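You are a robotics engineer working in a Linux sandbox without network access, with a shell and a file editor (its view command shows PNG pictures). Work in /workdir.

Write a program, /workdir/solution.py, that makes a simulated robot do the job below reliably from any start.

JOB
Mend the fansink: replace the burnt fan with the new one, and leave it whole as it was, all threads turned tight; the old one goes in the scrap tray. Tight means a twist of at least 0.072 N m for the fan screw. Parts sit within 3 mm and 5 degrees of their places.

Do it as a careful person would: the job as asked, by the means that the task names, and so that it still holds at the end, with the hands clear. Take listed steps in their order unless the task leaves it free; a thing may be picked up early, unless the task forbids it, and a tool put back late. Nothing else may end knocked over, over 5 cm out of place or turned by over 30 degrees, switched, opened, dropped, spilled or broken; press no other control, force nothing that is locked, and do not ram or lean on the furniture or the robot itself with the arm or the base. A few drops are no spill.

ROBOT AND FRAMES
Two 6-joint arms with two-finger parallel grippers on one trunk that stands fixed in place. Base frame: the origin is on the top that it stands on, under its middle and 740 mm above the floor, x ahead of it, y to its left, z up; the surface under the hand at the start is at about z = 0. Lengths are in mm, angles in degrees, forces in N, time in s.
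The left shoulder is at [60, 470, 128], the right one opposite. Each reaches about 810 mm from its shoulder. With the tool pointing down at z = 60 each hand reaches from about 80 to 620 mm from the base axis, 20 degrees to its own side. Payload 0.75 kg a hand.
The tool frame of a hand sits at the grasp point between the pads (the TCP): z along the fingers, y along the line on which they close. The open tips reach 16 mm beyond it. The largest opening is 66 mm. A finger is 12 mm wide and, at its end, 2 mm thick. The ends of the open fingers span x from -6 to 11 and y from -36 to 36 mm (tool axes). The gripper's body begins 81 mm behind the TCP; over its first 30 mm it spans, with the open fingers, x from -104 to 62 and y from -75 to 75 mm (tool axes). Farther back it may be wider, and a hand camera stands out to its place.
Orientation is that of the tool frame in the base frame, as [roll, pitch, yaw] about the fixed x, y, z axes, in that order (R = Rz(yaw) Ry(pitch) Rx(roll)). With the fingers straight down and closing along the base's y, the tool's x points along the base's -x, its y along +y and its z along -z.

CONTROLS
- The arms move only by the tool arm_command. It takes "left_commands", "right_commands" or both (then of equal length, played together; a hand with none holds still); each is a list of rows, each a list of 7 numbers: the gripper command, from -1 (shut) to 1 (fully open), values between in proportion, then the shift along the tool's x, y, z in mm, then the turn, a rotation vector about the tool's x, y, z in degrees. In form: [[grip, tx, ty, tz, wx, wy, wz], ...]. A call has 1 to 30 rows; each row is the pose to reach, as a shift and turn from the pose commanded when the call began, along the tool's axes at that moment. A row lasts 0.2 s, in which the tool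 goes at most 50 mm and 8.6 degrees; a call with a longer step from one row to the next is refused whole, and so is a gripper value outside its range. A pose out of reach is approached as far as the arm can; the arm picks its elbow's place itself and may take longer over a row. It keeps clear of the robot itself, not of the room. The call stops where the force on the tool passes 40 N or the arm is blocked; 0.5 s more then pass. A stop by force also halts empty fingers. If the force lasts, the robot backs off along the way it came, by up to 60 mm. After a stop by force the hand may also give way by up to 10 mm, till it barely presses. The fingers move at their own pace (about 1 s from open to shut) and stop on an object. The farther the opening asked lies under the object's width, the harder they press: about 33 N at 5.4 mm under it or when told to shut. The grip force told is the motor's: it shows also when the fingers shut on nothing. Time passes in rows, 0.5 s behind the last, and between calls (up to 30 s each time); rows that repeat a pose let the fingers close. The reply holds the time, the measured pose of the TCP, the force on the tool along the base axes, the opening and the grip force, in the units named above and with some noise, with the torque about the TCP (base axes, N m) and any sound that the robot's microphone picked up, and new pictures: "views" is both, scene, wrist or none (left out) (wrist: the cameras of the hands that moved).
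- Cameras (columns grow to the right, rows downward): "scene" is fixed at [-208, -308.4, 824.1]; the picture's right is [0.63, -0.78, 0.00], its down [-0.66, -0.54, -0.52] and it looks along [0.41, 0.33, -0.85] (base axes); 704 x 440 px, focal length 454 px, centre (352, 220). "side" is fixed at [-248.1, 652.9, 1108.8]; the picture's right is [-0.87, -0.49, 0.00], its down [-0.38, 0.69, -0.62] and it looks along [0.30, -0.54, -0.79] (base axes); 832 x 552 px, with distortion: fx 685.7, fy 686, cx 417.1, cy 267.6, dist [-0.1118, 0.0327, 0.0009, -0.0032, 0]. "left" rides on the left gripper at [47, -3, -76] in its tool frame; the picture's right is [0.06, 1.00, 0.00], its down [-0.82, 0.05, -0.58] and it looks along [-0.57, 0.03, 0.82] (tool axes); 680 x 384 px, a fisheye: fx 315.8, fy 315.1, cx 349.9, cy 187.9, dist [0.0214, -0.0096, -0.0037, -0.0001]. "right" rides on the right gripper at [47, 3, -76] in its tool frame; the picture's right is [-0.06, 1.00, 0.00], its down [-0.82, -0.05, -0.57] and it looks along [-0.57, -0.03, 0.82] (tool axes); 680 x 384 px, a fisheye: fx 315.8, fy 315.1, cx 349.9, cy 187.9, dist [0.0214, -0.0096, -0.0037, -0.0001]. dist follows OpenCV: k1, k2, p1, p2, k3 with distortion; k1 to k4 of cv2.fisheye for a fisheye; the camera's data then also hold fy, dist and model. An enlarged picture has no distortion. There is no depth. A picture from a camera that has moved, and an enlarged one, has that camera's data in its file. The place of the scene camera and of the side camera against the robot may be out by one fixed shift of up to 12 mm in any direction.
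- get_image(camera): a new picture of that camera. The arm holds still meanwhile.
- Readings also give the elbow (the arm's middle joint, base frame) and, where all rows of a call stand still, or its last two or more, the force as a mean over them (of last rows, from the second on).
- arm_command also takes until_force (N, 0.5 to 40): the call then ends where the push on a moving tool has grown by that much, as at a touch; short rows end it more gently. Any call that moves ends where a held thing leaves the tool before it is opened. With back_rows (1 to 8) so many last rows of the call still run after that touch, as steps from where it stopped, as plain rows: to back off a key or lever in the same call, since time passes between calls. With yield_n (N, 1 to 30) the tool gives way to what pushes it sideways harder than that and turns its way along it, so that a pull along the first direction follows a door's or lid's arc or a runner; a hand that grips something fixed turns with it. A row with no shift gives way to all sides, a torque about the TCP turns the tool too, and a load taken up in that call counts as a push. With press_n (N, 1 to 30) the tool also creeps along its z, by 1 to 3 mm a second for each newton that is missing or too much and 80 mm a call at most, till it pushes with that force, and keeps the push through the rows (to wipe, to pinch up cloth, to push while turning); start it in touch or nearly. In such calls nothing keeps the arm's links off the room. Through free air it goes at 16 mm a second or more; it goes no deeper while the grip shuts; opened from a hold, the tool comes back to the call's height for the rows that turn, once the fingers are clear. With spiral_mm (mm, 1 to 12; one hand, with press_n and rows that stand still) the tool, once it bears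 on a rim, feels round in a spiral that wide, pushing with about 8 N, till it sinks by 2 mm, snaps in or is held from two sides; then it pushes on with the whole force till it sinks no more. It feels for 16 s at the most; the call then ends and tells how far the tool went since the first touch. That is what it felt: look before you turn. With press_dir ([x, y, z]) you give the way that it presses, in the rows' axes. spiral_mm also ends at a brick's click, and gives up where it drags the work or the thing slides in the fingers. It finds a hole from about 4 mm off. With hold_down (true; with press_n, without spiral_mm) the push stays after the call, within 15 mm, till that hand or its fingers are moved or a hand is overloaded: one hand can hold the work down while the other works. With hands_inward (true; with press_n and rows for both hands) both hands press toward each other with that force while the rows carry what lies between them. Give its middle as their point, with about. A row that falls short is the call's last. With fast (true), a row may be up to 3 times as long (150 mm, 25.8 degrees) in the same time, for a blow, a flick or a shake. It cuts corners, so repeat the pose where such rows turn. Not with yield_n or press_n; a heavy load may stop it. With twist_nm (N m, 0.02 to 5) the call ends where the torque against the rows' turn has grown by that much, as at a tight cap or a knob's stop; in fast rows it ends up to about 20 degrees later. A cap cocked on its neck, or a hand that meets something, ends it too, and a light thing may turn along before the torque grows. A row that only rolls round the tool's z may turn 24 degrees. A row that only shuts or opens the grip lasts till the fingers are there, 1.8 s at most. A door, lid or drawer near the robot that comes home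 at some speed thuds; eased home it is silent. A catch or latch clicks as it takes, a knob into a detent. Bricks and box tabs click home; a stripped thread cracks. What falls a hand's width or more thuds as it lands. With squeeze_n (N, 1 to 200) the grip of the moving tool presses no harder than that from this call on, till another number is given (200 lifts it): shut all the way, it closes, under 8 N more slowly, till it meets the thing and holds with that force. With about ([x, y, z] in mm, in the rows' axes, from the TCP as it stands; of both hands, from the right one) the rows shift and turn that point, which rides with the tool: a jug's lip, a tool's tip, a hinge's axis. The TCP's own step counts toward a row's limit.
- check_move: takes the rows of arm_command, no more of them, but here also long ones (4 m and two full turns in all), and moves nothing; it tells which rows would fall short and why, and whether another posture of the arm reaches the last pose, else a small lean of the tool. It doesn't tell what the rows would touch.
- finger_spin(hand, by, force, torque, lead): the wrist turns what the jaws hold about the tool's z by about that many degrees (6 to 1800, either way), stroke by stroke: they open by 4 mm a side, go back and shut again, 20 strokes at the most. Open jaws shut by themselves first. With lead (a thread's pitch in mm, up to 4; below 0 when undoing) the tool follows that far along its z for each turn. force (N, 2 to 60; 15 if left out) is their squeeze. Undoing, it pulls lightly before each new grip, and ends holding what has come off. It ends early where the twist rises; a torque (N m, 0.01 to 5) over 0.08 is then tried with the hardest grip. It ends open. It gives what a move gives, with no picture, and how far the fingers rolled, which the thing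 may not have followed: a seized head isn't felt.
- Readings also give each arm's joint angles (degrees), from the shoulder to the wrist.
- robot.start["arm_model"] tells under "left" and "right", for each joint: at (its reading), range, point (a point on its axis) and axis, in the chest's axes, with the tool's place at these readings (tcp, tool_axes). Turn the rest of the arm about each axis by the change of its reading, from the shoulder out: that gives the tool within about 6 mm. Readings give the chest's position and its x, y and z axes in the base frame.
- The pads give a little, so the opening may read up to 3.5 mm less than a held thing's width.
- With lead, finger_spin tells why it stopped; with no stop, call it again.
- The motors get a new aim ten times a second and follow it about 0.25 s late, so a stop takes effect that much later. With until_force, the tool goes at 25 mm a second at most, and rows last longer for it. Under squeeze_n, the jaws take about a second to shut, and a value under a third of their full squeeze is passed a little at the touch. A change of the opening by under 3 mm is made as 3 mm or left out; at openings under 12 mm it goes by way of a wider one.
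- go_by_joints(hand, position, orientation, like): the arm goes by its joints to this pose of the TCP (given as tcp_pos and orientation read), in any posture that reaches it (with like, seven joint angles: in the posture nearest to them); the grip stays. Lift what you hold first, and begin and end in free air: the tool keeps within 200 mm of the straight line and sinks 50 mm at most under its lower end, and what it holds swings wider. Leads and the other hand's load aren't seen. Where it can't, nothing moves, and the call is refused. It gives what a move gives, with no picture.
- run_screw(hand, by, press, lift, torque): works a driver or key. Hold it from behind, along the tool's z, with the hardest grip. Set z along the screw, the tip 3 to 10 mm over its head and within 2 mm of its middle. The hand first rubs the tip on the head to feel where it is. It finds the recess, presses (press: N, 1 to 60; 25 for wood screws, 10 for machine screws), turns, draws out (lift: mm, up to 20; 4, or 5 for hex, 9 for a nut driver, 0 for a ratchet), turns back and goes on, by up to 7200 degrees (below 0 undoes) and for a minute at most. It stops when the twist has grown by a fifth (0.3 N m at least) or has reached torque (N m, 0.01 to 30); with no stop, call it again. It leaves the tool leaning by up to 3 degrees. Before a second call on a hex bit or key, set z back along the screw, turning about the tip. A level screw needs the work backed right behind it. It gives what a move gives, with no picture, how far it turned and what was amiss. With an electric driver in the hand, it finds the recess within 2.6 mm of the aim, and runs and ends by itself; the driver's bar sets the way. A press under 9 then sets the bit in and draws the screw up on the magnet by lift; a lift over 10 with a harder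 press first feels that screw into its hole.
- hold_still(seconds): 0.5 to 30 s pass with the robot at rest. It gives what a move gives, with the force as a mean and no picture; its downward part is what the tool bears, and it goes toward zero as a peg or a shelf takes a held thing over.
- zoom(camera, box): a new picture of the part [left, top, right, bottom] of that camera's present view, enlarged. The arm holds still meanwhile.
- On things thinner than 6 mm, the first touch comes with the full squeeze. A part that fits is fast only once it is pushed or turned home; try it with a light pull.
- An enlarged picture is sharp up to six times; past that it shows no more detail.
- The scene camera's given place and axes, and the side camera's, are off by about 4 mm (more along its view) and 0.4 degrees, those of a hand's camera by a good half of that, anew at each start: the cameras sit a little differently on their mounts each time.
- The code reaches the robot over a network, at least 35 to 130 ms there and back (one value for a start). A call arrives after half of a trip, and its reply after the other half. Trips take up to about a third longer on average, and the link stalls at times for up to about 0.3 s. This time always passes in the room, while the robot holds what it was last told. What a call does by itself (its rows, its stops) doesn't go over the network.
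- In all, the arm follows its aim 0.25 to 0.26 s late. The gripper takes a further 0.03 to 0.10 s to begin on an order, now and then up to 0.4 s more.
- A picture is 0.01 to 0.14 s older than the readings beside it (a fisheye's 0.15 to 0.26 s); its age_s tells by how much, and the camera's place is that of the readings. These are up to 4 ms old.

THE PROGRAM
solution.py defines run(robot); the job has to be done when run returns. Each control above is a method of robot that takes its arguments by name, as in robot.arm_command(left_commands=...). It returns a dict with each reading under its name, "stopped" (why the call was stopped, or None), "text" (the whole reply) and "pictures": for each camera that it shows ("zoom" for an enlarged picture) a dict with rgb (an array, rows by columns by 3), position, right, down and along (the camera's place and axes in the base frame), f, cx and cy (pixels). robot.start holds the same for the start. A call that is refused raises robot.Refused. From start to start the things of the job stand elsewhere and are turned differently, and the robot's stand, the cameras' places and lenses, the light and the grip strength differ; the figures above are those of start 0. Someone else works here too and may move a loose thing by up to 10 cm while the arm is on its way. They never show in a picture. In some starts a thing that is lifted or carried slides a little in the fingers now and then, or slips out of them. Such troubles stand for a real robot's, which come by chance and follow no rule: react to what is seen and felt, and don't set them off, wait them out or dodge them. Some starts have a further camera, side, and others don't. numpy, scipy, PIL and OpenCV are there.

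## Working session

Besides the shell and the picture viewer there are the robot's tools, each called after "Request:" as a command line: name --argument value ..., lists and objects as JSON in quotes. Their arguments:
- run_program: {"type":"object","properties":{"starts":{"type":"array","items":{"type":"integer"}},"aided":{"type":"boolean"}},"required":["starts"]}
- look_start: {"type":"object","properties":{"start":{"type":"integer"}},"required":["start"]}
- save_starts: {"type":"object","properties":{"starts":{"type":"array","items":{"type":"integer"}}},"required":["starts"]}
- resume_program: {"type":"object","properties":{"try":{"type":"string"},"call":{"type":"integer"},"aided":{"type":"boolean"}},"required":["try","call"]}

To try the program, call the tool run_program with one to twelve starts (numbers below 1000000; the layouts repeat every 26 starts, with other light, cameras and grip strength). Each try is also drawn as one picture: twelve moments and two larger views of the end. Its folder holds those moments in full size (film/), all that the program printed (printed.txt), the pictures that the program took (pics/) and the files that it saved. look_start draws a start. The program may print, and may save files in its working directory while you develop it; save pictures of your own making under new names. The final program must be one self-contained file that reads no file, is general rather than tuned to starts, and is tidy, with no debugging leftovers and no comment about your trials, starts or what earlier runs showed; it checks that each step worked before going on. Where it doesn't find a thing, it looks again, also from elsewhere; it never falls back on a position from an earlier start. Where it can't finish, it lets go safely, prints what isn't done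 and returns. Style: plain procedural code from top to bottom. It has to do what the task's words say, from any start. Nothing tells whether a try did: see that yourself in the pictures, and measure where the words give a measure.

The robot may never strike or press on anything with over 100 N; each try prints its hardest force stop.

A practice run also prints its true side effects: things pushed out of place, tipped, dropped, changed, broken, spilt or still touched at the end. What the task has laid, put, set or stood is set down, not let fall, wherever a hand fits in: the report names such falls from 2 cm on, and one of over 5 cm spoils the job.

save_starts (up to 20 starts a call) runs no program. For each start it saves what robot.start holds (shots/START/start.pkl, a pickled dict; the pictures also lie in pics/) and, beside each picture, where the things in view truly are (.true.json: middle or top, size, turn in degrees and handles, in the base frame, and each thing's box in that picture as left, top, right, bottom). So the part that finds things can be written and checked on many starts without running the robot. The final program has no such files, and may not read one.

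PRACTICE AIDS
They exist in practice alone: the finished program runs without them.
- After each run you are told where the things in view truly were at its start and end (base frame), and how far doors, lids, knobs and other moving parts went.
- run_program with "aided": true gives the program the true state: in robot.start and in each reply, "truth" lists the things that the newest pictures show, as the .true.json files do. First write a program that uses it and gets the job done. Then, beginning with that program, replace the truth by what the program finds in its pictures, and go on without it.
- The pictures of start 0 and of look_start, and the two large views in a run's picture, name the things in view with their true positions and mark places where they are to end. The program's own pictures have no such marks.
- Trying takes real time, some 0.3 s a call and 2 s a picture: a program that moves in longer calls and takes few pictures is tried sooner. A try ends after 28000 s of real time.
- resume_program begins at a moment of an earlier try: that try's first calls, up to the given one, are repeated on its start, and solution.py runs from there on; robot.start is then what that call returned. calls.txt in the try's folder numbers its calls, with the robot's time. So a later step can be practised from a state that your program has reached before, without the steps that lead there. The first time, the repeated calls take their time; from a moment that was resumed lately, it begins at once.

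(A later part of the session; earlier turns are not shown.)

```bash
cd /workdir; cat src/e_find.py src/f_screws.py
```

```text
# ---------------------------------------------------------------- finding things

FREE = (0.01,) * 3 + (1.0,) * 3                  # how firmly a fit keeps to its guess: shifts, then turns
STEADY = (0.01,) * 3 + (400.0, 400.0, 1.0)
SEATED = (0.01, 0.01, 100.0, 1000.0, 1000.0, 1.0)
HANGING = (0.01,) * 3 + (3.0, 3.0, 1.0)
TUMBLING = (0.01,) * 3 + (0.1,) * 3
UNTURNED = (0.01,) * 3 + (10000.0,) * 3
FIXED = (10000.0,) * 6
# What to look for after a fall. A lie is a tilt and the height of the middle; least is the share of edges needed.
TUMBLED_FAN = {"name": "new fan", "model": tumbled_fan_edges, "middle": FAN_MIDDLE, "least": 0.75,
               "lies": [(0, 12.5), (0, 50.5), (20, 22), (20, 60), (40, 29), (40, 67), (60, 38), (90, 30), (180, 12.5)]}
TUMBLED_GUARD = {"name": "guard", "model": guard_edges, "middle": np.array([0, 0, GUARD_HEIGHT / 2]), "least": 0.66,
                 "lies": [(tilt, z) for tilt in (0, 18, 36) for z in (12, 35, 65)]}


def blobs(view, camera, z, test, least, cell=2.0):
    """Patches on the plane at height z whose colour passes a test: (x, y, area), the largest first."""
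    flat, seen, X, Y = from_above(view, camera, z, camera[:2, 3], 420, cell)
    mask = cv2.morphologyEx((test(flat) & seen).astype(np.uint8), cv2.MORPH_CLOSE, np.ones((5, 5), np.uint8))
    found = []
    for contour in cv2.findContours(mask, cv2.RETR_EXTERNAL, cv2.CHAIN_APPROX_SIMPLE)[0]:
        moments = cv2.moments(cv2.convexHull(contour))
        if moments["m00"] * cell ** 2 > least:
            found.append((X[0, 0] + cell * moments["m01"] / moments["m00"],
                          Y[0, 0] + cell * moments["m10"] / moments["m00"], moments["m00"] * cell ** 2))
    return sorted(found, key=lambda blob: -blob[2])


def is_yellow(flat):
    return (flat[..., YELLOW] > 0.17 * flat[..., GREY] + 8) & (flat[..., RED] < flat[..., YELLOW])


def is_red(flat):
    return (flat[..., RED] > 0.12 * flat[..., GREY] + 8) & (flat[..., RED] > 1.25 * flat[..., YELLOW])


def tray_is_at(view, camera, tray):
    """Whether what shows of the tray is red, and what shows around it is not."""
    flat, seen, X, Y = from_above(view, camera, TRAY_RIM, tray[:2, 3], 130, 2.0)
    x, y = np.abs(apply(inv(tray), np.dstack([X, Y, 0 * X]))[..., :2]).transpose(2, 0, 1)
    beyond, red = np.maximum(x - 88, y - 64), is_red(flat)
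    inside, outside = seen & (beyond < -10), seen & (beyond > 10) & (beyond < 30)
    trace("tray is at", inside.sum(), outside.sum(), float(red[inside].mean()), float(red[outside].mean()))
    return inside.sum() > 500 and red[inside].mean() > 0.95 and red[outside].sum() <= 0.25 * outside.sum()


def hide_box(view, T, low, high):
    """Leave out of a view what a box, at the pose T in the camera's frame, covers."""
    corners = np.array(np.meshgrid(*zip(low, high))).reshape(3, -1).T
    hull = cv2.convexHull(np.round(pixels(view, apply(T, corners))).astype(np.int32))
    return dict(view, mask=cv2.fillConvexPoly(view["mask"].copy(), hull, 1))


def part_in(view, camera, model, guess, reaches=(10, 6, 4, 3, 2), stiffness=STEADY):
    """A part's pose near a guess, and the share of its edges found."""
    first = fit(view, inv(camera) @ guess, model, reaches, stiffness)
    beside = [fit(view, first[0] @ frame(p=shift), model, (5, 3, 2, 2), stiffness)
              for shift in ((2.3, 0, 0), (-2.3, 0, 0), (0, 2.3, 0), (0, -2.3, 0)) if first[1] < 0.75]
    T, share = max([first] + beside, key=lambda f: f[1])
    return camera @ T, share


def part_near(view, camera, model, z, centre, span, period=90):
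    """A part that lies flat with its underside at z, looked for around a place."""
    edges, far = model(ABOVE), camera[2, 3] - z > 260
    places = sweep(view, camera, edges, z + edges[:, 2].max(), centre, span, np.arange(0, period, 4.0),
                   1.5 if span > 60 else 1.0)
    return max((part_in(view, camera, model, upright(x, y, z, yaw), (4, 3, 2, 2) if far else (10, 6, 4, 3, 2))
                for x, y, yaw in places), key=lambda f: f[1])


def plate_near(view, camera, centre, span, yaws):
    """The jig's plate in the camera's frame, looked for around a place."""
    edges = outline(56.05, 72.1, 0, 0, ABOVE, YELLOW, 1)
    reaches = (6, 4, 3, 2) if norm(camera[:3, 3] - [*centre, 0]) > 260 else (20, 14, 9, 6, 4, 3, 2)
    fits = [fit(view, inv(camera) @ upright(x, y, 0, yaw), plate_edges, reaches)
            for x, y, yaw in sweep(view, camera, edges, 7, centre, span, yaws, cell=1.5)]
    return max(fits, key=lambda f: f[1])


def locate(hand, jig, view, steady=False):
    """Correct the hand's pose by the jig's plate in a view; steady keeps the tilt. Tells whether it could."""
    camera = eye(hand, view)
    T, share = max((fit(view, inv(camera) @ jig, plate_edges, reaches, STEADY if steady else FREE)
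                    for reaches in ((8, 5, 3, 2, 2), (20, 12, 8, 5, 3, 2, 2))), key=lambda f: f[1])
    if share < 0.8 and not steady:
        T, share = plate_near(view, camera, jig[:2, 3], 35, yaw_of(jig) + np.arange(-10, 11, 2.0))
    true_tool = jig @ inv(T) @ inv(hand["mount"])
    trace("locate", share, gap(true_tool, tool(hand, view["q"])), "tip in jig", apply(inv(jig) @ true_tool, TIP))
    if share > 0.68:
        anchor(hand, view["q"], true_tool, learn=not steady)
    return share > 0.68


def over_jig(hand, jig, height, x=0.0, y=0.0):
    """Go over the jig and take the hand's bearings from it. Gives the view."""
    for aside, higher in ((0, 0), (0, 25), (20, 50)):
        travel(hand, pointing_down(apply(jig, (x - aside, y, height + higher)), 180))
        view = look(hand)
        if hand["width"] > 60:
            calibrate_mount(hand, view)
        if locate(hand, jig, view):
            return view
    raise Trouble("the jig cannot be made out")


def lookouts(hand):
    """Poses high over the hand's side of the bench and over its middle."""
    side = 1 if hand["name"] == "left" else -1
    return [pointing_down((x, side * y, 300), 180) for x, y in ((120, 220), (60, 280), (130, 90), (170, 300))]


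def find_jig(hand):
    for pose in lookouts(hand):
        travel(hand, pose)
        view = look(hand, WIDE_BOX)
        calibrate_mount(hand, view)
        camera = eye(hand, view)
        for x, y, _ in blobs(view, camera, 7, is_yellow, 4000)[:3]:
            T, share = plate_near(view, camera, (x, y), 25, np.arange(-90, 90, 4.0))
            trace("survey", share, (camera @ T)[:3, 3])
            if share > 0.7:
                rough = levelled(camera @ T, 0)
                travel(hand, pointing_down(apply(rough, (0, 0, 120)), 180))
                view = look(hand)
                calibrate_mount(hand, view)
                T, share = plate_near(view, eye(hand, view), rough[:2, 3], 35, yaw_of(rough) + np.arange(-10, 11, 2.0))
                trace("jig", share, (eye(hand, view) @ T)[:3, 3])
                if share > 0.8:
                    jig = levelled(eye(hand, view) @ T, 0)
                    anchor(hand, view["q"], jig @ inv(T) @ inv(hand["mount"]))
                    return jig
                break
    raise Trouble("the jig with the fansink was not found")


def seek(hand, name, model, heights, least, period=90, hide=lambda view: view):
    """Search the bench from the lookouts for a part that lies flat at one of these heights. Gives it and the view."""
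    for pose in lookouts(hand):
        travel(hand, pose)
        view = look(hand, WIDE_BOX)
        fits = [(*part_near(hide(view), eye(hand, view), model, z, (0, pose[1, 3]), 210, period), z) for z in heights]
        part, share, z = max(fits, key=lambda f: f[1] - abs(f[0][2, 3] - f[2]) / 100)
        trace("seek", name, share, part[:3, 3], yaw_of(part))
        if share > least:
            return levelled(part, z), view
    raise Trouble(f"the {name} was not found")


def look_closely(hand, model, rough, top):
    """Look at a part from near by. Gives its pose, the share of its edges found, and the view."""
    travel(hand, over(apply(rough, (0, 0, top + 60))))
    view = look(hand)
    part, share = part_near(view, eye(hand, view), model, rough[2, 3], rough[:2, 3], 40)
    trace("closely", model.__name__, share, part[:3, 3], yaw_of(part))
    return levelled(part, part[2, 3]), share, view


def by_its_blades(view, camera, fan):
    """A fan's pose with the quarter turn that its blades show."""
    ways = [fan @ upright(0, 0, 0, yaw) for yaw in (0, 90, 180, 270)]
    trace("blades", [round(fit(view, inv(camera) @ way, blade_edges, (3,), FIXED)[1], 2) for way in ways])
    return max(ways, key=lambda way: fit(view, inv(camera) @ way, blade_edges, (3,), FIXED)[1])


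def shows_ring(view, camera, fan):
    trace("ring", fit(view, inv(camera) @ fan, ring_edges, (5, 3), SEATED)[1])
    return fit(view, inv(camera) @ fan, ring_edges, (5, 3), SEATED)[1] > 0.4


def find_new_fan(hand):
    """The new fan if it lies face up on the bench, else None, and the red handles that stand about."""
    try:
        rough, view = seek(hand, "new fan", fan_edges, (0,), 0.75)
    except Trouble:
        return None, []
    handles = [(x, y, HANDLE_RADIUS) for x, y, _ in blobs(view, eye(hand, view), HANDLE_TOP, is_red, 300)]
    fan, share, view = look_closely(hand, fan_edges, rough, FAN_HEIGHT)
    camera = eye(hand, view)
    flat = part_in(view, camera, fan_edges, fan, (4, 3, 2), TUMBLING)[0][2, 2] > np.cos(np.radians(5))
    trace("flat", flat)
    if share > 0.7 and fan[2, 3] < 10 and flat and shows_ring(view, camera, fan):
        return by_its_blades(view, camera, fan), handles
    return None, handles


def part_leaning(view, camera, model, guess):
    """A part's pose near a guess of doubtful tilt and distance, and the share of its edges found."""
    found = part_in(view, camera, model, guess, (14, 9, 6, 4, 3, 2), HANGING)
    for _ in range(5):
        part, share = found
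        ways = [part @ frame(turn(tilt)) for tilt in ((10, 0, 0), (-10, 0, 0), (0, 10, 0), (0, -10, 0))]
        ways += [shifted(part, (camera[:3, 3] - part[:3, 3]) * nearer) for nearer in (-0.06, 0.06)]
        found = max([found] + [part_in(view, camera, model, way, (9, 6, 4, 3, 2, 2), TUMBLING) for way in ways],
                    key=lambda f: f[1])
        if found[1] < share + 0.02:
            break
    return found


def part_anyhow(view, camera, jig, kind, centre, span):
    """A part near a place, however it lies, and the share of its edges found: none if it is in the bench or sink."""
    model, fits = kind["model"], []

    def merit(found):
        middle = apply(inv(jig) @ found[0], kind["middle"])
        return found[1] * (middle[2] > -15 and (np.abs(middle) > (40, 52, SINK_TOP - 3)).any())

    for tilt, z in kind["lies"]:
        lie = frame(turn([tilt, 0, 0]), (0, 0, z)) @ frame(p=-kind["middle"])
        edges = placed(lie, model(apply(inv(lie), (0, 0, camera[2, 3]))))
        yaws = np.arange(0, 360 if tilt % 180 else 90, 6.0)
        fits += [part_in(view, camera, model, upright(x, y, 0, yaw) @ lie, (9, 6, 4, 3, 2, 2), TUMBLING)
                 for x, y, yaw in sweep(view, camera, edges, edges[:, 2].mean(), centre, span, yaws, 1.5, 2)]
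    best = max(fits, key=merit)
    best = max(best, part_leaning(view, camera, model, best[0]), key=merit)
    return best[0], merit(best)


def find_tumbled(hand, jig, kind):
    """A part where a fall or a turn has left it, on the jig or on the hand's side of it."""
    for y in np.array([100, 20, 190, -60]) * (1 if hand["name"] == "left" else -1):
        travel(hand, pointing_down(apply(jig, (30, y, 230)), 180))
        view = look(hand)
        rough, share = part_anyhow(view, eye(hand, view), jig, kind, apply(jig, (0, y, 0)), 140)
        middle = apply(rough, kind["middle"])
        trace("tumbled?", share, middle, float(np.degrees(np.arccos(rough[2, 2]))), truths("new fan", "finger guard"))
        if share > 0.5:
            travel(hand, over(middle + [20, 0, 100]))
            view = look(hand)
            part, share = part_anyhow(view, eye(hand, view), jig, kind, middle, 30)
            trace("tumbled", share, apply(part, kind["middle"]), float(np.degrees(np.arccos(part[2, 2]))))
            if share > kind["least"]:
                return part
    raise Trouble(f"the {kind['name']} was not found")


def find_guard(hand, jig, expected):
    """The guard: where it is expected, else lying flat elsewhere, else leaning on something."""
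    for attempt in range(2):
        try:
            rough = seek(hand, "guard", guard_edges, (2, FAN_HEIGHT + 2, FAN_TOP), 0.5)[0] if attempt else expected
        except Trouble:
            break
        guard, share, _ = look_closely(hand, guard_edges, rough, GUARD_HEIGHT)
        if share > 0.62:
            return squared(guard)
    return squared(find_tumbled(hand, jig, TUMBLED_GUARD))


# ---------------------------------------------------------------- turning screws with the fingers

FACINGS = (100.0, 267.0)               # between these the hand's bulk stays clear of the trunk
AROUND_HEAD = 16.0
SHORT_STROKE = 32.0


def screwed_corners(view, camera, guard):
    """The two corners of the guard in which screw heads show."""
    bright = []
    for corner in CORNERS:
        x, y, z = apply(guard, (*corner, GUARD_HEIGHT + HEAD_HEIGHT))
        flat, seen = from_above(view, camera, z, (x, y), 2.5, 0.25)[:2]
        bright.append(np.median(flat[..., GREY]) if seen.mean() > 0.8 else np.nan)
    trace("corners", np.array(bright))
    return CORNERS[:2] if np.nanmean(bright[:2]) > np.nanmean(bright[2:]) else CORNERS[2:]


def new_screw(jig, corner, out):
    """One screw: its corner, where its hole's rim is, and how far out it stands (mm)."""
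    return {"jig": jig, "corner": corner, "out": out,
            "rim": apply(jig, (*corner, GUARD_TOP)), "home": FACINGS[int(corner[1] > 0)]}


def sight_screw(hand, screw, steady):
    view, jig = look(hand), screw["jig"]
    if locate(hand, jig, view, steady):
        place = jig @ upright(0, 0, FAN_TOP)
        guard, share = part_in(view, eye(hand, view), guard_edges, place, (8, 5, 3, 2, 2), SEATED)
        trace("guard", share, (inv(jig) @ guard)[:3, 3], rotvec(inv(jig) @ guard))
        if share > 0.45:
            screw["rim"] = apply(guard, (*screw["corner"], GUARD_HEIGHT))
            return True
    return False


def grip_point(screw):
    return screw["rim"] + [0, 0, 1.0 + 0.5 * screw["out"]]


def reach_screw(hand, screw):
    """Bring the open fingers down round the head."""
    for _ in range(3):
        rise(hand, GUARD_TOP + 14, step=4)
        roll(hand, AROUND_HEAD)
        move(hand, pointing_down(screw["rim"] + [0, 0, 14], screw["home"]), step=12)
        if not sight_screw(hand, screw, steady=False):
            continue
        if settle(hand, pointing_down(screw["rim"] + [0, 0, 10], screw["home"]), across=0.9, height=1.5) \
                and settle(hand, pointing_down(grip_point(screw), screw["home"]), across=0.7, pace=2.5):
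            return
    raise Trouble("the fingers do not get round a screw's head")


def centre_on_screw(hand, screw):
    """Keep the open fingers round the head. Tells whether they are."""
    miss = grip_point(screw) - tip_of(hand)
    if norm(miss[:2]) < 1.0 and abs(miss[2]) < 0.8:
        return True
    goal = pointing_down(grip_point(screw), facing_of(hand))
    return norm(miss[:2]) < 3.5 and settle(hand, goal, across=0.7, angle=1.2)


def stroke(hand, screw, by):
    """Grip the head and turn it, clockwise if by > 0; ends open. Tells whether the head stayed in the grip."""
    home = screw["home"]
    away = home + (abs(by) if home == FACINGS[0] else -abs(by))
    start, end = (away, home) if (away > home) == (by > 0) else (home, away)
    if start != home:
        roll(hand, AROUND_HEAD, facing_of(hand) - start)
    held = centre_on_screw(hand, screw) and not roll(hand, 0, facing_of(hand) - end) and 6 < hand["width"] < 10
    trace("stroke", by, held, "miss", grip_point(screw) - tip_of(hand), "w", hand["width"], DEV["last"].get(hand["name"] + "_gripper_force"), truths("fan screw"))
    screw["out"] = float(np.clip(screw["out"] - by / 360 / THREAD_TURNS * THREAD_DEPTH, 0, THREAD_DEPTH))
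    if held:
        roll(hand, AROUND_HEAD, facing_of(hand) - home)
    else:
        reach_screw(hand, screw)
    return held


def see_head(hand, screw):
    """A close look at the head: the pattern of its recess, and how far out it stands."""
    view = dict(look(hand, CLOSE_BOX), mask=None)
    camera, guess = eye(hand, view), screw["rim"] + [0, 0, HEAD_HEIGHT + THREAD_DEPTH / 2]
    at = camera[:3, 3] - guess
    edges = head_edges(at)
    edges[:, :2] = at[:2] + (edges[:, :2] - at[:2]) * at[2] / (at[2] - edges[:, 2:3])
    x, y, _ = sweep(view, camera, edges, guess[2], guess, 4, [0], 0.1, 1, 1.0)[0]
    T, share = fit(view, inv(camera) @ upright(x, y, guess[2]), head_edges, (6, 4, 3, 2, 2), UNTURNED, 2.0)
    if share < 0.5:
        raise Trouble("no screw's head shows between the fingers")
    x, y, z = (camera @ T)[:3, 3]
    flat, _, X, Y = from_above(view, camera, z, (x, y), 4.5, 0.1)
    detail = cv2.GaussianBlur(flat[..., GREY], (0, 0), 1.2) - cv2.GaussianBlur(flat[..., GREY], (0, 0), 6)
    recess = detail[np.hypot(X - X.mean(), Y - Y.mean()) < 2.35]
    recess = recess - recess.mean()
    out = z - HEAD_HEIGHT - screw["rim"][2]
    trace("head out", float(out), "believed", screw["out"], share, np.array([x, y]) - screw["rim"][:2])
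    screw["rim"] = np.array([x, y, screw["rim"][2]])
    return recess / norm(recess), out


def head_follows(hand, screw, by, recess):
    """A short stroke. Gives whether the head turned with it (None if the grip was lost) and its new pattern."""
    held = stroke(hand, screw, by)
    after = see_head(hand, screw)[0]
    trace("alike", float(after @ recess))
    return (after @ recess < 0.65 if held else None), after


def long_strokes(hand, screw, by, count_lost):
    count = int(np.ceil(abs(by) / (FACINGS[1] - FACINGS[0])))
    done = 0
    for _ in range(count + 6):
        done += stroke(hand, screw, by / count) or count_lost
        if done == count:
            return
    raise Trouble("the fingers keep losing a screw's head")


def stands_out(hand, screw):
    sight_screw(hand, screw, steady=True)
    return see_head(hand, screw)[1]


def undo(hand, screw):
    reach_screw(hand, screw)
    recess = see_head(hand, screw)[0]
    for _ in range(10):
        turned, recess = head_follows(hand, screw, -SHORT_STROKE, recess)
        if turned:
            break
        screw["out"] = 0.0
    else:
        raise Trouble("a screw does not come loose")
    for turns in (THREAD_TURNS + 0.6, 2, 2):
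        long_strokes(hand, screw, -360 * turns, False)
        if stands_out(hand, screw) > THREAD_DEPTH - 0.3:
            rise(hand, GUARD_TOP + 20, step=5)
            return
    raise Trouble("a screw does not come out of its thread")


def run_in(hand, screw):
    """Run the screw in, then go on in short strokes until the fingers slide round its head."""
    reach_screw(hand, screw)
    for _ in range(3):
        long_strokes(hand, screw, 360 * THREAD_TURNS - 40, True)
        screw["out"] = float(np.clip(stands_out(hand, screw), 0, THREAD_DEPTH))
        if screw["out"] < THREAD_DEPTH - 0.7:
            break
    else:
        raise Trouble("a screw does not find its thread")
    recess, slides = see_head(hand, screw)[0], 0
    for _ in range(45):
        turned, recess = head_follows(hand, screw, SHORT_STROKE, recess)
        slides = slides if turned is None else 0 if turned else slides + 1
        if slides == 2:
            seated = stands_out(hand, screw) < THREAD_DEPTH / 2
            rise(hand, GUARD_TOP + 20, step=5)
            if seated:
                return
            raise Trouble("a screw jams before its head is down")
    raise Trouble("a screw does not come to its seat")
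```

```bash
cd /workdir; cat src/g_carry.py src/i_job.py
```

```text
# ---------------------------------------------------------------- taking, carrying and fitting parts


class Lost(Trouble):
    """A part is no longer where the hand expects it."""


def pitched(pose, by):
    """The tool tipped about the line between its fingers' ends."""
    return pose @ frame(turn([0, by, 0]), TIP) @ frame(p=-TIP)


def grasp_pose(part, height, facing):
    """The tool astride a square part, its fingers' ends this high over the underside; it leans by 25 at most."""
    pose = part @ pointing_down((0, 0, height), 90 * round((facing - yaw_of(part)) / 90)) @ frame(p=(-2, 0, 0))
    lean = np.degrees(np.arcsin(pose[2, 0]))
    return pitched(pose, np.clip(lean, -25, 25) - lean)


def plan_grasp(hand, part, place, turns, handles):
    """The facing with which to take a part, and its place: turned by one of `turns` only where room is lacking."""
    plans = []
    for extra in (0, *turns):
        for at_place in (90, 180, 270):
            facing = (at_place + yaw_of(part) - extra) % 360
            grasp = grasp_pose(part, 0, facing)
            if min(wrist_room(hand, grasp), wrist_room(hand, grasp_pose(place, 0, at_place))) > 8:
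                room = room_for(grasp, handles)
                awkward = abs(at_place - 180) / 30 + (facing - 180) ** 2 / 2000 + 30 * bool(extra) + abs(extra) / 9
                plans.append((min(room, 20) + 10 * min(room, 0) - awkward - 100 * abs(grasp[2, 1]), facing, extra))
    if not plans:
        raise Trouble("the wrist cannot take a part the right way round")
    _, facing, extra = max(plans)
    trace("plan", facing, extra, yaw_of(part))
    return facing, place @ upright(0, 0, 0, extra)


def holds_part(hand):
    return hand["grip"] < 0 and 2 * HALF - 5 < hand["width"] < 2 * HALF + 3


def check_hold(hand):
    if not holds_part(hand):
        raise Lost("a part slipped out of the fingers")


def take(hand, part, model, extent, height, facing, play=1.5):
    """Take a part by two sides. Gives the load: its model, its extent in z and its pose in the tool frame."""
    (bottom, top), leans = extent, part[2, 2] < np.cos(np.radians(3))
    roll(hand, OPENING)
    for _ in range(3):
        travel(hand, grasp_pose(part, top + 10, facing), step=20)
        view = look(hand)
        camera = eye(hand, view)
        seen, share = part_leaning(view, camera, model, part) if leans \
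            else part_in(view, camera, model, part, (14, 9, 6, 4, 3, 2))
        trace("take", share, gap(seen, part))
        if share < 0.5:
            raise Lost("a part is not where it was")
        shift, part = norm(gap(seen, part)), seen if leans else levelled(seen, seen[2, 3])
        if shift < 5:
            break
    for z, room in ((top + 6, 3.0), (height, play)):
        goal = grasp_pose(part, z, facing)
        settle(hand, goal, across=0.9, height=room, angle=1.0)
        miss = apply(goal, TIP) - tip_of(hand)
        if norm(miss[:2]) > 2.5 or abs(miss[2]) > 2 * room:
            break
    else:
        roll(hand, 0)
    if not holds_part(hand):
        roll(hand, OPENING)
        rise(hand, part[2, 3] + top + 30, step=6)
        raise Lost("the fingers missed a part")
    load = {"model": model, "top": top, "bottom": bottom, "pose": inv(tool(hand)) @ part}
    see_load(hand, load)
    return load


def load_in(view, mount, load):
    """A held part's pose in the tool frame, also after a slide in the fingers, and the share of its edges found."""
    found = part_in(view, mount, load["model"], load["pose"], stiffness=HANGING)
    if found[1] > 0.58 and norm(gap(found[0], load["pose"])) < 1.5:
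        return found
    others = [part_leaning(view, mount, load["model"], shifted(load["pose"], (0, 0, slid))) for slid in (0, 5, 10)]
    return max(found, *others, key=lambda f: f[1] + 0.04 * (f is found))


def see_load(hand, load):
    """Measure how a part sits in the fingers. Gives the view."""
    check_hold(hand)
    view = look(hand)
    check_hold(hand)
    pose, share = load_in(view, hand["mount"], load)
    trace("load", share, gap(pose, load["pose"]), truths("finger guard", "new fan", "burnt fan", "fan screw"))
    if share > 0.42:
        load["pose"] = pose
    return view


def without_load(hand, load, view):
    edge = HALF + 2.5
    low, high = (-edge, -edge, load["bottom"] - 1), (edge, edge, load["top"] + 4)
    return hide_box(view, inv(hand["mount"]) @ load["pose"], low, high)


def load_at(hand, load):
    return tool(hand) @ load["pose"]


def steer(hand, load, place, above, **limits):
    """Nudge a held part to a height above a place. Tells whether it got there."""
    point = apply(load["pose"], (0, 0, load["bottom"]))
    there = settle(hand, shifted(place, (0, 0, above)) @ inv(load["pose"]), point, **limits)
    check_hold(hand)
    return there


def carry(hand, load, place, above, step=25.0):
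    travel(hand, shifted(place, (0, 0, above)) @ inv(load["pose"]), step)
    check_hold(hand)


def draw_off(hand, load, by):
    """Lift a held part straight up off pins or screws."""
    place = load_at(hand, load)
    steer(hand, load, place, by, across=1.0, height=2.5, angle=1.2, pace=4.0, tries=5)


def release(hand, clear):
    roll(hand, OPENING)
    settle(hand, shifted(tool(hand), (0, 0, clear)), across=1.5, height=4.0, angle=2.0, pace=5.0, tries=3)
    rise(hand, tip_of(hand)[2] + 25)


def back_off(hand):
    """Take the empty hand up and open it."""
    rise(hand, 115)
    roll(hand, OPENING)


def fit_on(hand, load, jig, place, touch):
    """Lower a held part onto its place on the jig; its holes or screws meet theirs at the height `touch` above it."""
    carry(hand, load, place, touch + 9)
    for _ in range(5):
        view = without_load(hand, load, see_load(hand, load))
        if not locate(hand, jig, view, steady=True):
            carry(hand, load, place, touch + 25)
            continue
        if norm(gap(place, load_at(hand, load))[:2]) > 5:
            carry(hand, load, place, touch + 7)
        steer(hand, load, place, touch + 2.5, across=0.5, height=1.0, angle=0.6)
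        before = load["pose"]
        see_load(hand, load)
        if norm(gap(before, load["pose"])) > 0.7:
            continue
        entered = steer(hand, load, place, touch - 4.5, across=0.6, height=1.2, pace=1.5, tries=5) \
            or gap(place, load_at(hand, load))[2] > 3 - touch
        trace("entered", entered, gap(place, load_at(hand, load)), hand["force"])
        if entered:
            steer(hand, load, place, 7.5, across=0.7, height=1.5, tries=5)
            steer(hand, load, place, 0, across=0.9, height=0.6, pace=2.0, tries=4)
            see_load(hand, load)
            trace("home", gap(place, load_at(hand, load)), hand["force"])
            if gap(place, load_at(hand, load))[2] > -2:
                release(hand, load["top"] - apply(inv(load["pose"]), TIP)[2] + 4)
                return
        steer(hand, load, place, touch + 6, across=1.5, height=2.5, tries=4)
    raise Trouble("a part does not go onto its place")


# ---------------------------------------------------------------- setting a fallen fan right

LEAN = 40                              # as far as the hand leans without nearing the bench


def leaned(pose, by):
    """The tool tipped about its fingers' ends, with its body away from the right shoulder."""
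    return pitched(pose, -by * np.sign(pose[1, 0]))


def grasp_across(hand, jig, fan):
    """The best pose with the fingers' ends either side of a tumbled fan's middle."""
    pins, plans = apply(jig, np.c_[CORNERS, np.full(4, PIN_TOP)])[:, :2], []
    for y in (*fan[:3, :2].T, *-fan[:3, :2].T):
        x = np.cross(y, (0, 0, -1)) / max(norm(y[:2]), 1e-6)
        grasp = frame(np.c_[x, y, np.cross(x, y)], apply(fan, FAN_MIDDLE)) @ frame(p=-TIP)
        if abs(y[2]) < 0.72 and wrist_room(hand, grasp) > 8:
            ends = apply(grasp, [TIP + [0, side * OPENING / 2, 0] for side in (-1, 1)])[:, None, :2]
            room = min(room_for(grasp), norm(ends - pins, axis=2).min() - 9, 10)
            plans.append((room - 100 * abs(y[2]) - x[0], grasp))
    if not plans:
        raise Trouble("the fallen fan cannot be reached")
    return max(plans, key=lambda plan: plan[0])[1]


def take_tumbled(hand, fan, grasp):
    """Take a tumbled fan. Gives its pose in the tool frame."""
    pose, model = inv(grasp) @ fan, tumbled_fan_edges
    travel(hand, grasp @ frame(p=(0, 0, -55)), step=20)
    view = look(hand)
    fan, share = part_in(view, eye(hand, view), model, fan, (20, 14, 9, 6, 4, 3, 2), HANGING)
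    trace("take tumbled", share, gap(fan @ inv(pose), grasp))
    for back in (40, 20, 0):
        if share < 0.5 or not settle(hand, fan @ inv(pose) @ frame(p=(0, 0, -back)), across=1.0, height=1.5, angle=1.5):
            raise Lost("the fingers do not get round the fan")
    roll(hand, 0)
    check_hold(hand)
    view = look(hand)
    half_turn = pitched(np.eye(4), 180)
    top_to_camera = max((pose, half_turn @ pose), key=lambda way: (inv(way) @ hand["mount"])[2, 3])
    pose = part_in(view, hand["mount"], model, top_to_camera, stiffness=HANGING)[0]
    trace("side", shows_ring(view, hand["mount"], pose), truths("new fan"))
    return pose if shows_ring(view, hand["mount"], pose) else half_turn @ pose


def set_right(hand, jig, fan):
    """Set a tumbled fan down on the free bench, turned toward face up as far as the hand can lean."""
    spot, middle = apply(jig, (18, -210, 0)), apply(fan, FAN_MIDDLE)
    if fan[2, 2] < -0.9 and norm((middle - spot)[:2]) < 25:
        grasp = leaned(pointing_down(middle, 100 + wrap(yaw_of(fan) - 100, 90)), LEAN)
    else:
        grasp = grasp_across(hand, jig, fan)
    pose = take_tumbled(hand, fan, grasp)
    rise(hand, 120)
    ways = [(facing, lean) for facing in (100, 280) for lean in range(0, LEAN + 1, 5)]
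    facing, lean = max(ways, key=lambda way: (leaned(pointing_down(spot, way[0]), way[1]) @ pose)[2, 2])
    goal = leaned(pointing_down(spot, facing), lean)
    if (goal @ pose)[2, 2] < -0.5:
        goal = pointing_down(spot, facing)
    lowest = apply(goal @ pose, FAN_MIDDLE)[2] - np.abs((goal @ pose)[2, :3]) @ [HALF, HALF, FAN_HEIGHT / 2]
    trace("set right", facing, lean, float(np.degrees(np.arccos((goal @ pose)[2, 2]))), float(lowest))
    travel(hand, pointing_down(spot + [0, 0, 120], facing), step=25)
    move(hand, shifted(goal, (0, 0, 90)), shifted(goal, (0, 0, 12 - lowest)), step=15)
    check_hold(hand)
    move(hand, shifted(goal, (0, 0, -10 - lowest)), step=2, until_force=10)
    trace("down", float(tip_of(hand)[2] + lowest), hand["force"])
    roll(hand, OPENING)
    move(hand, tool(hand) @ frame(p=(0, 0, -55)), step=8)
    rise(hand, 120)


# ---------------------------------------------------------------- the job

def clear_the_bench(hand):
    """Rise over all that stands on the bench, drawing the hand in where the arm would not reach so high."""
    shoulder = hand["points"][0][:2]
    out = tip_of(hand)[:2] - shoulder
    move(hand, pointing_down((*(shoulder + out * min(1, 420 / norm(out))), 310), 180), step=25)


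def park(hand):
    rise(hand, 130)
    travel(hand, pointing_down((120, 270 if hand["name"] == "left" else -270, 250), 180))


def let_go(hand):
    """Lower what the hand holds until it rests, open the fingers and take them away."""
    if hand["grip"] < 0 and hand["width"] > 20:
        move(hand, shifted(tool(hand), (0, 0, -tip_of(hand)[2])), step=4, until_force=12)
    roll(hand, OPENING if hand["width"] > 20 else AROUND_HEAD)
    rise(hand, tip_of(hand)[2] + 30, step=6)
    park(hand)


def on_jig(hand, jig, model, z):
    """Look whether a part sits straight on the jig with its underside at z. Gives its pose, or None, and the view."""
    for height in (106, 122):
        view = over_jig(hand, jig, height)
        part, share = part_in(view, eye(hand, view), model, jig @ upright(0, 0, z), (8, 5, 3, 2, 2))
        off = gap(part, jig @ upright(0, 0, z))
        trace("on jig", model.__name__, share, off)
        if share > 0.56 and norm(off[:3]) < 2.5 and norm(off[3:]) < 3:
            return levelled(part, z), view
    return None, view


def undo_screws(hand, jig):
    """Turn both screws out of their threads; they stay in their holes. Gives their corners."""
    guard, view = on_jig(hand, jig, guard_edges, FAN_TOP)
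    if guard is None:
        raise Trouble("no fansink sits in the jig")
    corners = screwed_corners(view, eye(hand, view), guard)
    for corner in corners:
        undo(hand, new_screw(jig, corner, 0.0))
    return corners


def carry_to_tray(hand, load, tray):
    """Set a load down in the middle of the tray. Gives the tray's pose."""
    for _ in range(4):
        place = upright(*tray[:2, 3], TRAY_FLOOR - load["bottom"], yaw_of(load_at(hand, load)))
        carry(hand, load, place, 70)
        view = without_load(hand, load, see_load(hand, load))
        if tray_is_at(view, eye(hand, view), tray):
            carry(hand, load, place, 10, step=12)
            see_load(hand, load)
            steer(hand, load, place, -2, across=3, height=1.0, angle=1.0, tries=3)
            trace("set down", gap(place, load_at(hand, load)), hand["force"])
            release(hand, 22)
            return tray
        tray = seek(hand, "scrap tray", tray_edges, (0,), 0.7, 180, lambda view: without_load(hand, load, view))[0]
    raise Trouble("the scrap tray is not where it was seen")


def sink_hangs_on(hand, load):
    """Whether the heat sink's fins show under the lifted fan."""
    view = without_load(hand, load, see_load(hand, load))
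    sinks = [load["pose"] @ upright(0, 0, -FAN_TOP - below) for below in (0, THREAD_DEPTH / 2, THREAD_DEPTH)]
    trace("fins", [part_in(view, hand["mount"], fin_edges, sink, (4, 3, 2), SEATED)[1] for sink in sinks])
    return any(part_in(view, hand["mount"], fin_edges, sink, (4, 3, 2), SEATED)[1] > 0.42 for sink in sinks)


def scrap_old_fan(hand, jig):
    """Set the burnt fan, with the guard and the loose screws on it, in the tray.

    Gives where the guard lies, or None if all is back on the heat sink, where the screws catch their threads again.
    """
    over_jig(hand, jig, 125, 10, 30)
    tray = seek(hand, "scrap tray", tray_edges, (0,), 0.7, 180)[0]
    guard = seat = on_jig(hand, jig, guard_edges, FAN_TOP)[0]
    if guard is None:
        raise Trouble("the guard is not in its place")
    for _ in range(4):
        try:
            facing = plan_grasp(hand, guard, upright(*tray[:2, 3]), (), [])[0]
            load = take(hand, guard, guard_edges, (-FAN_HEIGHT, GUARD_HEIGHT), -12, facing)
            draw_off(hand, load, PIN_TOP - SINK_TOP + 3)
            rise(hand, PIN_TOP + 28)
            if sink_hangs_on(hand, load):
                fit_on(hand, load, jig, seat, 20)
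                return None
            tray = carry_to_tray(hand, load, tray)
        except Lost as trouble:
            trace("LOST", trouble)
            back_off(hand)
            if on_jig(hand, jig, guard_edges, FAN_TOP)[0] is not None:
                return None
        guard = find_guard(hand, jig, upright(*tray[:2, 3], FAN_HEIGHT + TRAY_FLOOR))
        if guard[2, 3] < FAN_HEIGHT - 5:
            raise Trouble("the guard has fallen off the burnt fan")
        if (np.abs(apply(inv(tray), guard[:3, 3])) < (45, 30, TRAY_RIM)).all():
            return guard
    raise Trouble("the burnt fan does not get into the tray")


def take_apart(left, right, jig):
    """Undo the screws and scrap the burnt fan. Gives the screws' corners and where the guard lies."""
    for _ in range(4):
        corners = undo_screws(right, jig)
        park(right)
        save("s1.pkl", left, right, jig, corners)
        guard = scrap_old_fan(left, jig)
        park(left)
        if guard is not None:
            return corners, guard
    raise Trouble("the burnt fan does not come off the heat sink")


def check_sink(hand, jig):
    view = over_jig(hand, jig, 95)
    if part_in(view, eye(hand, view), fin_edges, jig, (4, 3, 2), SEATED)[1] < 0.7:
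        raise Trouble("the heat sink does not sit in its jig")


def fit_new_fan(hand, jig):
    """Put the new fan on the heat sink's pins, the same way round as the old one. Gives its pose there."""
    on_pins = None
    for _ in range(10):
        try:
            roll(hand, OPENING)
            fan, handles = find_new_fan(hand) if on_pins is None else (on_pins, [])
            if fan is None:
                set_right(hand, jig, find_tumbled(hand, jig, TUMBLED_FAN))
                continue
            facing, place = plan_grasp(hand, fan, jig @ upright(0, 0, SINK_TOP), (90, -90, 180), handles)
            load = take(hand, fan, fan_edges, (0, FAN_HEIGHT), 13, facing)
            if on_pins is not None:
                draw_off(hand, load, PIN_TOP - SINK_TOP + 3)
            rise(hand, PIN_TOP + 28)
            fit_on(hand, load, jig, place, PIN_TOP - SINK_TOP)
        except Lost as trouble:
            trace("LOST", trouble)
            back_off(hand)
        on_pins, view = on_jig(hand, jig, fan_edges, SINK_TOP)
        if on_pins is not None:
            on_pins = by_its_blades(view, eye(hand, view), on_pins)
            if abs(yaw_of(inv(jig) @ on_pins)) < 45:
                return on_pins
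    raise Trouble("the new fan does not get onto the heat sink")


def screws_over_holes(hand, load, place, corners):
    """Carry the guard over its place. Gives that place, a quarter turn on if the screws would meet the pins."""
    carry(hand, load, place, SCREW_LENGTH + 2)
    view = see_load(hand, load)
    heads = screwed_corners(view, inv(load["pose"]) @ hand["mount"], np.eye(4))
    if norm(place[:2, :2] @ heads[0] - corners, axis=1).min() < HOLE:
        return place
    return max((place @ upright(0, 0, 0, yaw) for yaw in (90, -90)),
               key=lambda way: wrist_room(hand, way @ inv(load["pose"])))


def return_guard(hand, jig, guard, fan, corners):
    """Lift the guard, with the screws hanging in it, off the burnt fan and onto the new one."""
    for _ in range(4):
        try:
            guard = find_guard(hand, jig, guard)
            facing, place = plan_grasp(hand, guard, shifted(fan, (0, 0, FAN_HEIGHT)), (180,), [])
            load = take(hand, guard, guard_edges, (0, GUARD_HEIGHT), 2.2, facing, play=0.6)
            draw_off(hand, load, 30)
            place = screws_over_holes(hand, load, place, corners)
            fit_on(hand, load, jig, place, SCREW_LENGTH - GUARD_HEIGHT)
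        except Lost as trouble:
            trace("LOST", trouble)
            back_off(hand)
        if on_jig(hand, jig, guard_edges, FAN_TOP)[0] is not None:
            return
    raise Trouble("the guard does not get onto the new fan")


def run_screws_in(hand, jig, corners):
    over_jig(hand, jig, 110)
    for corner in corners:
        run_in(hand, new_screw(jig, corner, THREAD_DEPTH))


def tighten_screws(hand, jig, corners):
    """Tighten the screws with the driver, which is put back and taken anew if it will not work."""
    loose = list(corners)
    for _ in range(4):
        driver = take_driver(hand)
        while loose and drive_tight(hand, driver, jig, loose[0]):
            loose.pop(0)
        put_driver_back(hand, driver)
        if not loose:
            return
    raise Trouble("a screw does not get tight")


def run(robot):
    left, right = new_hand(robot, "left"), new_hand(robot, "right")
    to_do = ["undo the screws and put the burnt fan in the scrap tray", "fit the new fan", "put the guard back",
             "run the screws in", "tighten the screws and put the screwdriver back"]
    try:
        clear_the_bench(left)
        clear_the_bench(right)
        travel(left, lookouts(left)[0])
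        calibrate_mount(left, look(left, WIDE_BOX))
        jig = find_jig(right)
        corners, guard = take_apart(left, right, jig)
        to_do.pop(0)
        save("s2.pkl", left, right, jig, corners, guard)
        check_sink(right, jig)
        fan = fit_new_fan(right, jig)
        to_do.pop(0)
        park(right)
        save("s3.pkl", left, right, jig, corners, guard, fan)
        return_guard(left, jig, guard, fan, corners)
        to_do.pop(0)
        park(left)
        save("s4.pkl", left, right, jig, corners)
        run_screws_in(right, jig, corners)
        to_do.pop(0)
        save("s5.pkl", left, right, jig, corners)
        tighten_screws(right, jig, corners)
        if on_jig(right, jig, guard_edges, FAN_TOP)[0] is None:
            raise Trouble("the fansink does not sit straight in its jig")
        park(right)
        print("The fansink is mended.")
    except (Trouble, robot.Refused) as trouble:
        trace("TROUBLE", trouble)
        print(f"Stopped: {trouble}. Not done: {', '.join(to_do)}.")
        for hand in (left, right):
            try:
                let_go(hand)
            except (Trouble, robot.Refused) as trouble:
                print(f"The {hand['name']} hand could not be taken away: {trouble}.")
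```

```bash
cd /workdir; cat src/h_driver.py src/dev.py x20.py; cat w/inj.py; ls w | head -50; ls runs | tail
```

```text
# ---------------------------------------------------------------- the screwdriver

TWIST = 0.18                           # N m: well over what counts as tight, well under what the thread bears
BITE = 0.07                            # N m: the bit has caught the recess
BEARING = 6.0                          # N on the bit
GRIP_AT = 77.0                         # the fingers' ends over the driver's tip
DRIVER_FACING = 210.0                  # with this facing the fingers close on two flats
CARRY_AT = GRIP_AT + 115


def caps_in(hand, view):
    return [blob[:2] for blob in blobs(view, eye(hand, view), HANDLE_TOP - 4, is_red, 300) if blob[2] < 1500]


def find_driver(hand):
    """The pose of the screwdriver that stands in its rack."""
    for pose in lookouts(hand):
        travel(hand, pose)
        for cap in caps_in(hand, look(hand, WIDE_BOX)):
            if norm(cap - pose[:2, 3]) > 250 or cap[0] > FREE_UP_TO - 80:
                continue
            travel(hand, pointing_down((*cap, HANDLE_TOP + 35), DRIVER_FACING))
            view = look(hand)
            fits = [part_in(view, eye(hand, view), driver_edges, upright(x, y, HANDLE_TOP - DRIVER_LENGTH, yaw),
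                            (16, 10, 6, 4, 3, 2), FREE) for x, y in caps_in(hand, view) for yaw in (0, -20, 20)]
            standing, share = max(fits, key=lambda f: f[1], default=(None, 0))
            trace("driver", share, None if standing is None else (standing[:3, 3], rotvec(standing)))
            if share > 0.7:
                return standing
    raise Trouble("the screwdriver was not found")


def see_standing(hand, standing):
    view = look(hand)
    standing, share = part_in(view, eye(hand, view), driver_edges, standing, (20, 14, 9, 6, 4, 3, 2), FREE)
    trace("standing", share, standing[:3, 3], rotvec(standing))
    if share < 0.55 or standing[2, 2] < np.cos(np.radians(5)):
        raise Trouble("the screwdriver does not stand in its rack")
    return standing


def driver_in(view, mount, guess):
    """The held driver's pose in the tool frame, near a guess, and the share of its edges found."""
    fits = [fit(dict(view, mask=None), inv(mount) @ frame(turn([0, tilt, 0]), (0, 0, slid)) @ guess,
                held_driver_edges, (20, 14, 9, 6, 4, 3, 2, 2)) for slid in (0, -4, 4, 8, 14) for tilt in (0, -4, 4)]
    return max(((mount @ T, share) for T, share in fits if (mount @ T)[2, 3] > GRIP_AT + 7),
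               key=lambda f: f[1], default=(guess, 0.0))


def see_driver(hand, driver):
    """Measure how the driver sits in the fingers. Gives the view with the driver left out."""
    for _ in range(3):
        view = look(hand)
        if not 24 < hand["width"] < 31:
            raise Trouble("the screwdriver slipped out of the fingers")
        driver["pose"], share = driver_in(view, hand["mount"], driver["pose"])
        trace("held driver", share, driver["pose"][:3, 3], driver["pose"][:3, 2], yaw_of(driver["pose"]))
        if share > 0.45:
            T = inv(hand["mount"]) @ driver["pose"]
            return hide_box(hide_box(view, T, (-16, -17, 58), (16, 17, DRIVER_LENGTH)), T, (-3, -3, 0), (3, 3, 58))
    raise Trouble("the screwdriver cannot be made out in the fingers")


def bit_of(hand, driver):
    return apply(tool(hand), driver["pose"][:3, 3])


def driver_at(driver, bit, facing):
    """The tool's pose that stands the held driver upright with its tip at a point."""
    return upright(*bit, facing - yaw_of(inv(driver["pose"]))) @ inv(driver["pose"])


def steer_bit(hand, driver, bit, facing, **limits):
    return settle(hand, driver_at(driver, bit, facing), driver["pose"][:3, 3], **limits)


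def take_driver(hand):
    """Draw the screwdriver out of its rack. Gives its pose in the tool frame and what leads back to its hole."""
    roll(hand, OPENING)
    standing = find_driver(hand)
    for height in (DRIVER_LENGTH + 10, GRIP_AT + 8):
        move(hand, standing @ pointing_down((0, 0, height), DRIVER_FACING), step=10)
        standing = see_standing(hand, standing)
    settle(hand, standing @ pointing_down((0, 0, GRIP_AT), DRIVER_FACING), across=0.5, height=1.0, angle=0.5)
    roll(hand, 0)
    driver = {"pose": inv(tool(hand)) @ standing}
    see_driver(hand, driver)
    driver["hole"] = apply(tool(hand) @ driver["pose"], (0, 0, HOLE_DEPTH))
    driver["taken"] = hand["q"], tool(hand)
    steer_bit(hand, driver, driver["hole"] + [0, 0, 6], facing_of(hand), across=1.0, height=2.5, pace=4.0, tries=5)
    rise(hand, CARRY_AT)
    return driver


def put_driver_back(hand, driver):
    """Stand the screwdriver in its hole, turned as it was."""
    rise(hand, CARRY_AT)
    see_driver(hand, driver)
    anchor(hand, *driver["taken"], learn=False)
    hole, facing = driver["hole"], yaw_of(driver["taken"][1])
    beside = turn([0, 0, facing]) @ [-6, 0, 14]
    for _ in range(5):
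        travel(hand, driver_at(driver, hole + beside, facing), step=20)
        view = see_driver(hand, driver)
        seen, share = part_in(view, eye(hand, view), hole_edges, upright(*hole), (10, 6, 4, 2), SEATED)
        trace("hole", share, seen[:3, 3] - hole)
        if share > 0.6:
            hole = seen[:3, 3]
        steer_bit(hand, driver, hole + [0, 0, 3], facing, across=0.6, height=1.2)
        before = driver["pose"]
        see_driver(hand, driver)
        if norm(gap(before, driver["pose"])) > 1.5:
            continue
        steer_bit(hand, driver, hole - [0, 0, 8], facing, across=0.8, height=1.5, pace=2.5, tries=4)
        see_driver(hand, driver)
        trace("in hole", bit_of(hand, driver) - hole, hand["force"])
        if bit_of(hand, driver)[2] < hole[2] - 5:
            steer_bit(hand, driver, hole - [0, 0, HOLE_DEPTH], facing, across=1.0, height=1.5, pace=4.0, tries=4)
            trace("down hole", bit_of(hand, driver) - hole, hand["force"])
            standing = tool(hand) @ driver["pose"]
            roll(hand, OPENING)
            rise(hand, HANDLE_TOP + 15, step=8)
            see_standing(hand, standing)
            return
    raise Trouble("the screwdriver does not go back into its rack")


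def aim_at_screw(hand, driver, jig, corner, facing):
    """Bring the driver's tip just over a screw. Gives the top of its head, or None."""
    top = apply(jig, (*corner, GUARD_TOP + HEAD_HEIGHT))
    travel(hand, driver_at(driver, top + [0, 0, 16], facing), step=20)
    for attempt in range(6):
        view = see_driver(hand, driver)
        if norm(driver["pose"][:2, 3]) > 4.5:          # too far off the axis on which the wrist rolls
            return None
        if not locate(hand, jig, view, steady=attempt > 0):
            continue
        place = jig @ upright(0, 0, FAN_TOP)
        guard, share = part_in(view, eye(hand, view), guard_edges, place, (8, 5, 3, 2, 2), SEATED)
        top = apply(guard, (*corner, GUARD_HEIGHT + HEAD_HEIGHT))
        miss = top + [0, 0, 4] - bit_of(hand, driver)
        trace("aim", share, miss)
        if share > 0.45 and norm(miss[:2]) < 1.0 and abs(miss[2]) < 2:
            return top
        steer_bit(hand, driver, top + [0, 0, 4], facing, across=0.5, height=1.0)
    return None


def bear_on_bit(hand, driver, top):
    """Press the bit into a head. The shoulder does it, for the elbow would push it sideways as well."""
    for depth in (13.5, 16, 18.5, 21):
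        aim = hand["q"] + hand["slack"]
        T, J = forward(hand, aim)
        aim[1:3] = hand["q"][1:3] - np.array([bit_of(hand, driver)[2] - top[2] + depth, 1.5]) / J[2, 1:3]
        command(hand, [row(hand, inv(T) @ forward(hand, aim)[0])] * 3)
        hand["slack"] = aim - hand["q"]
        trace("bear", depth, bit_of(hand, driver) - top, hand["force"], float(hand["force"] @ J[:3, 1] / J[2, 1]))
        if hand["force"] @ J[:3, 1] / J[2, 1] > BEARING:
            return


def turn_until(hand, twist):
    """Roll clockwise, by a good quarter turn at most. Tells whether the twist was reached."""
    aim = hand["q"] + hand["slack"]
    steps = np.arange(3.5, np.clip(facing_of(hand) - FACINGS[0], 4, 106), 3.5)
    stopped = command(hand, [row(hand, upright(0, 0, 0, by)) for by in steps], twist_nm=twist)["stopped"]
    hand["slack"] = np.zeros(6) if stopped else (aim - hand["q"]) * [1, 1, 1, 1, 1, 0]
    trace("turn", twist, str(stopped)[:18], facing_of(hand))
    return "torque" in (stopped or "")


def twist_tight(hand, driver, top):
    """Turn until the bit bites, then to the full twist. Tells whether that came twice at nearly the same angle."""
    facings = []
    for twist in (BITE, TWIST, TWIST):
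        bear_on_bit(hand, driver, top)
        if not turn_until(hand, twist):
            return False
        facings.append(facing_of(hand))
    return facings[1] - facings[2] < 15


def drive_tight(hand, driver, jig, corner):
    """Tighten a screw. Tells whether the twist was reached with the bit in its recess."""
    facing = 265 if corner[1] > 0 else 235
    for _ in range(4):
        top = aim_at_screw(hand, driver, jig, corner, facing)
        if top is None:
            return False
        steer_bit(hand, driver, top - [0, 0, 0.5], facing, across=0.6, height=1.0, pace=2.0, tries=5)
        tight = twist_tight(hand, driver, top)
        see_driver(hand, driver)
        off = bit_of(hand, driver) - top
        trace("driven", tight, facing_of(hand), off, truths("fan screw"))
        steer_bit(hand, driver, top + [0, 0, 6], facing_of(hand), across=1.5, height=2.5, angle=2.0, tries=3)
        rise(hand, tip_of(hand)[2] + 12, step=6)
        if tight and norm(off[:2]) < 2.5 and -6 < off[2] < -1.5:
            return True
    return False


import pickle
np.set_printoptions(precision=2, suppress=True, linewidth=200)
DEV = {"log": open("log.txt", "w"), "n": 0, "last": {}, "calls": 0}


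def trace(*a):
    print(*[round(x, 2) if isinstance(x, float) else x for x in a], file=DEV["log"], flush=True)


def note(hand, reply):
    DEV["last"] = reply
    extra = [l for l in reply["text"].split("\n") if not l.startswith(("left_", "right_", "chest", "time", "truth", "stops so far", "left joints allow", "right joints allow"))]
    if reply["stopped"] or any(extra):
        trace("NOTE t", reply["time"], hand["name"], "tip", tip_of(hand), "w", hand["width"], reply["stopped"], str(extra)[:300])


def truths(*names):
    return [(t["name"][-5:], *map(int, t["centre"]), int(t["yaw"]), t["tilt"]) for t in DEV["last"].get("truth", []) if t["name"] in names and "centre" in t]


def record(hand, view):
    DEV["n"] += 1
    trace("look", DEV["n"], "t", DEV["last"].get("time"), hand["name"], "tip", tip_of(hand), "facing", yaw_of(tool(hand)), "w", hand["width"])
    keep = {k: v for k, v in view.items() if k not in ("channels", "mask", "rgb")}
    keep["png"] = cv2.imencode(".png", view["rgb"][..., ::-1])[1]
    pickle.dump((keep, {k: v for k, v in hand.items() if k != "robot"}), open("v%03d.pkl" % DEV["n"], "wb"))


def save(name, *things):
    trace("SAVE", name, "t", DEV["last"].get("time"))
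    pickle.dump([{k: v for k, v in t.items() if k != "robot"} if isinstance(t, dict) else t for t in things], open(name, "wb"))

import inspect, zlib
_command = command
INJ = {"done": False, "gone": 0.0, "last": None}


def all_truth(robot):
    T = robot.get_image(camera="scene").get("truth", [])
    for cam in ("left", "right"):
        T += [t for t in robot.get_image(camera=cam).get("truth", []) if not any(u["name"] == t["name"] and u.get("centre") == t.get("centre") for u in T)]
    return [(t["name"][-5:], *map(int, t["centre"]), int(t["yaw"]), t["tilt"]) for t in T if t["name"] in WATCH]


def command(hand, rows, **options):
    if not INJ["done"] and hand["grip"] < 0 and hand["width"] > 20 and any(f.function == STAGE for f in inspect.stack(0)):
        rng = np.random.default_rng(zlib.crc32(str(hand["robot"].start.get("left_tcp_pos")).encode()) + SEED)
        at, before = rng.uniform(*SPAN), np.zeros(3)
        for k, r in enumerate(rows):
            step = norm(np.array(r[1:4]) - before); before = np.array(r[1:4])
            INJ["gone"] += step if len(rows) > 1 else max(step - 1.5, 0)
            if INJ["gone"] > at:
                INJ["done"] = True
                g = min(1.0, 2 * (hand["width"] + 5) / 66 - 1)
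                rows = rows[:k] + [[g, *r[1:]] for r in rows[k:k + 2]]
                rows += [rows[-1]]
                _command(hand, rows, **options)
                reply = _command(hand, [[-1, 0, 0, 0, 0, 0, 0]] * 5)
                reply["stopped"] = "the held thing left the tool"
                trace("DROP", at, tip_of(hand))
                print("DROP", round(at), tip_of(hand).round(), all_truth(hand["robot"]))
                return reply
    return _command(hand, rows, **options)


_save = save


def save(name, *things):
    _save(name, *things)
    if name == UNTIL:
        raise SystemExit


_run = run


def run(robot):
    try:
        _run(robot)
    except SystemExit:
        print("stage done", all_truth(robot))
STAGE, SPAN, SEED, UNTIL, WATCH = "scrap_old_fan",(60,260),0,"s2.pkl",("finger guard","fan screw","burnt fan")
T0.pkl
T1.pkl
a.png
c.png
cams.py
drop.py
fans.pkl
final_v1.py
final_v2.py
final_v3.py
hand.pkl
heads.pkl
heads2.pkl
inj.py
m1.png
m2.png
probe.py
src_v0
src_v1
src_v2
src_v3
src_v4
src_v5
src_v6
src_v7
st.py
tmp
071_start11
071_start12
071_start13
071_start16
071_start3
071_start4
071_start6
071_start7
071_start8
071_start9
```

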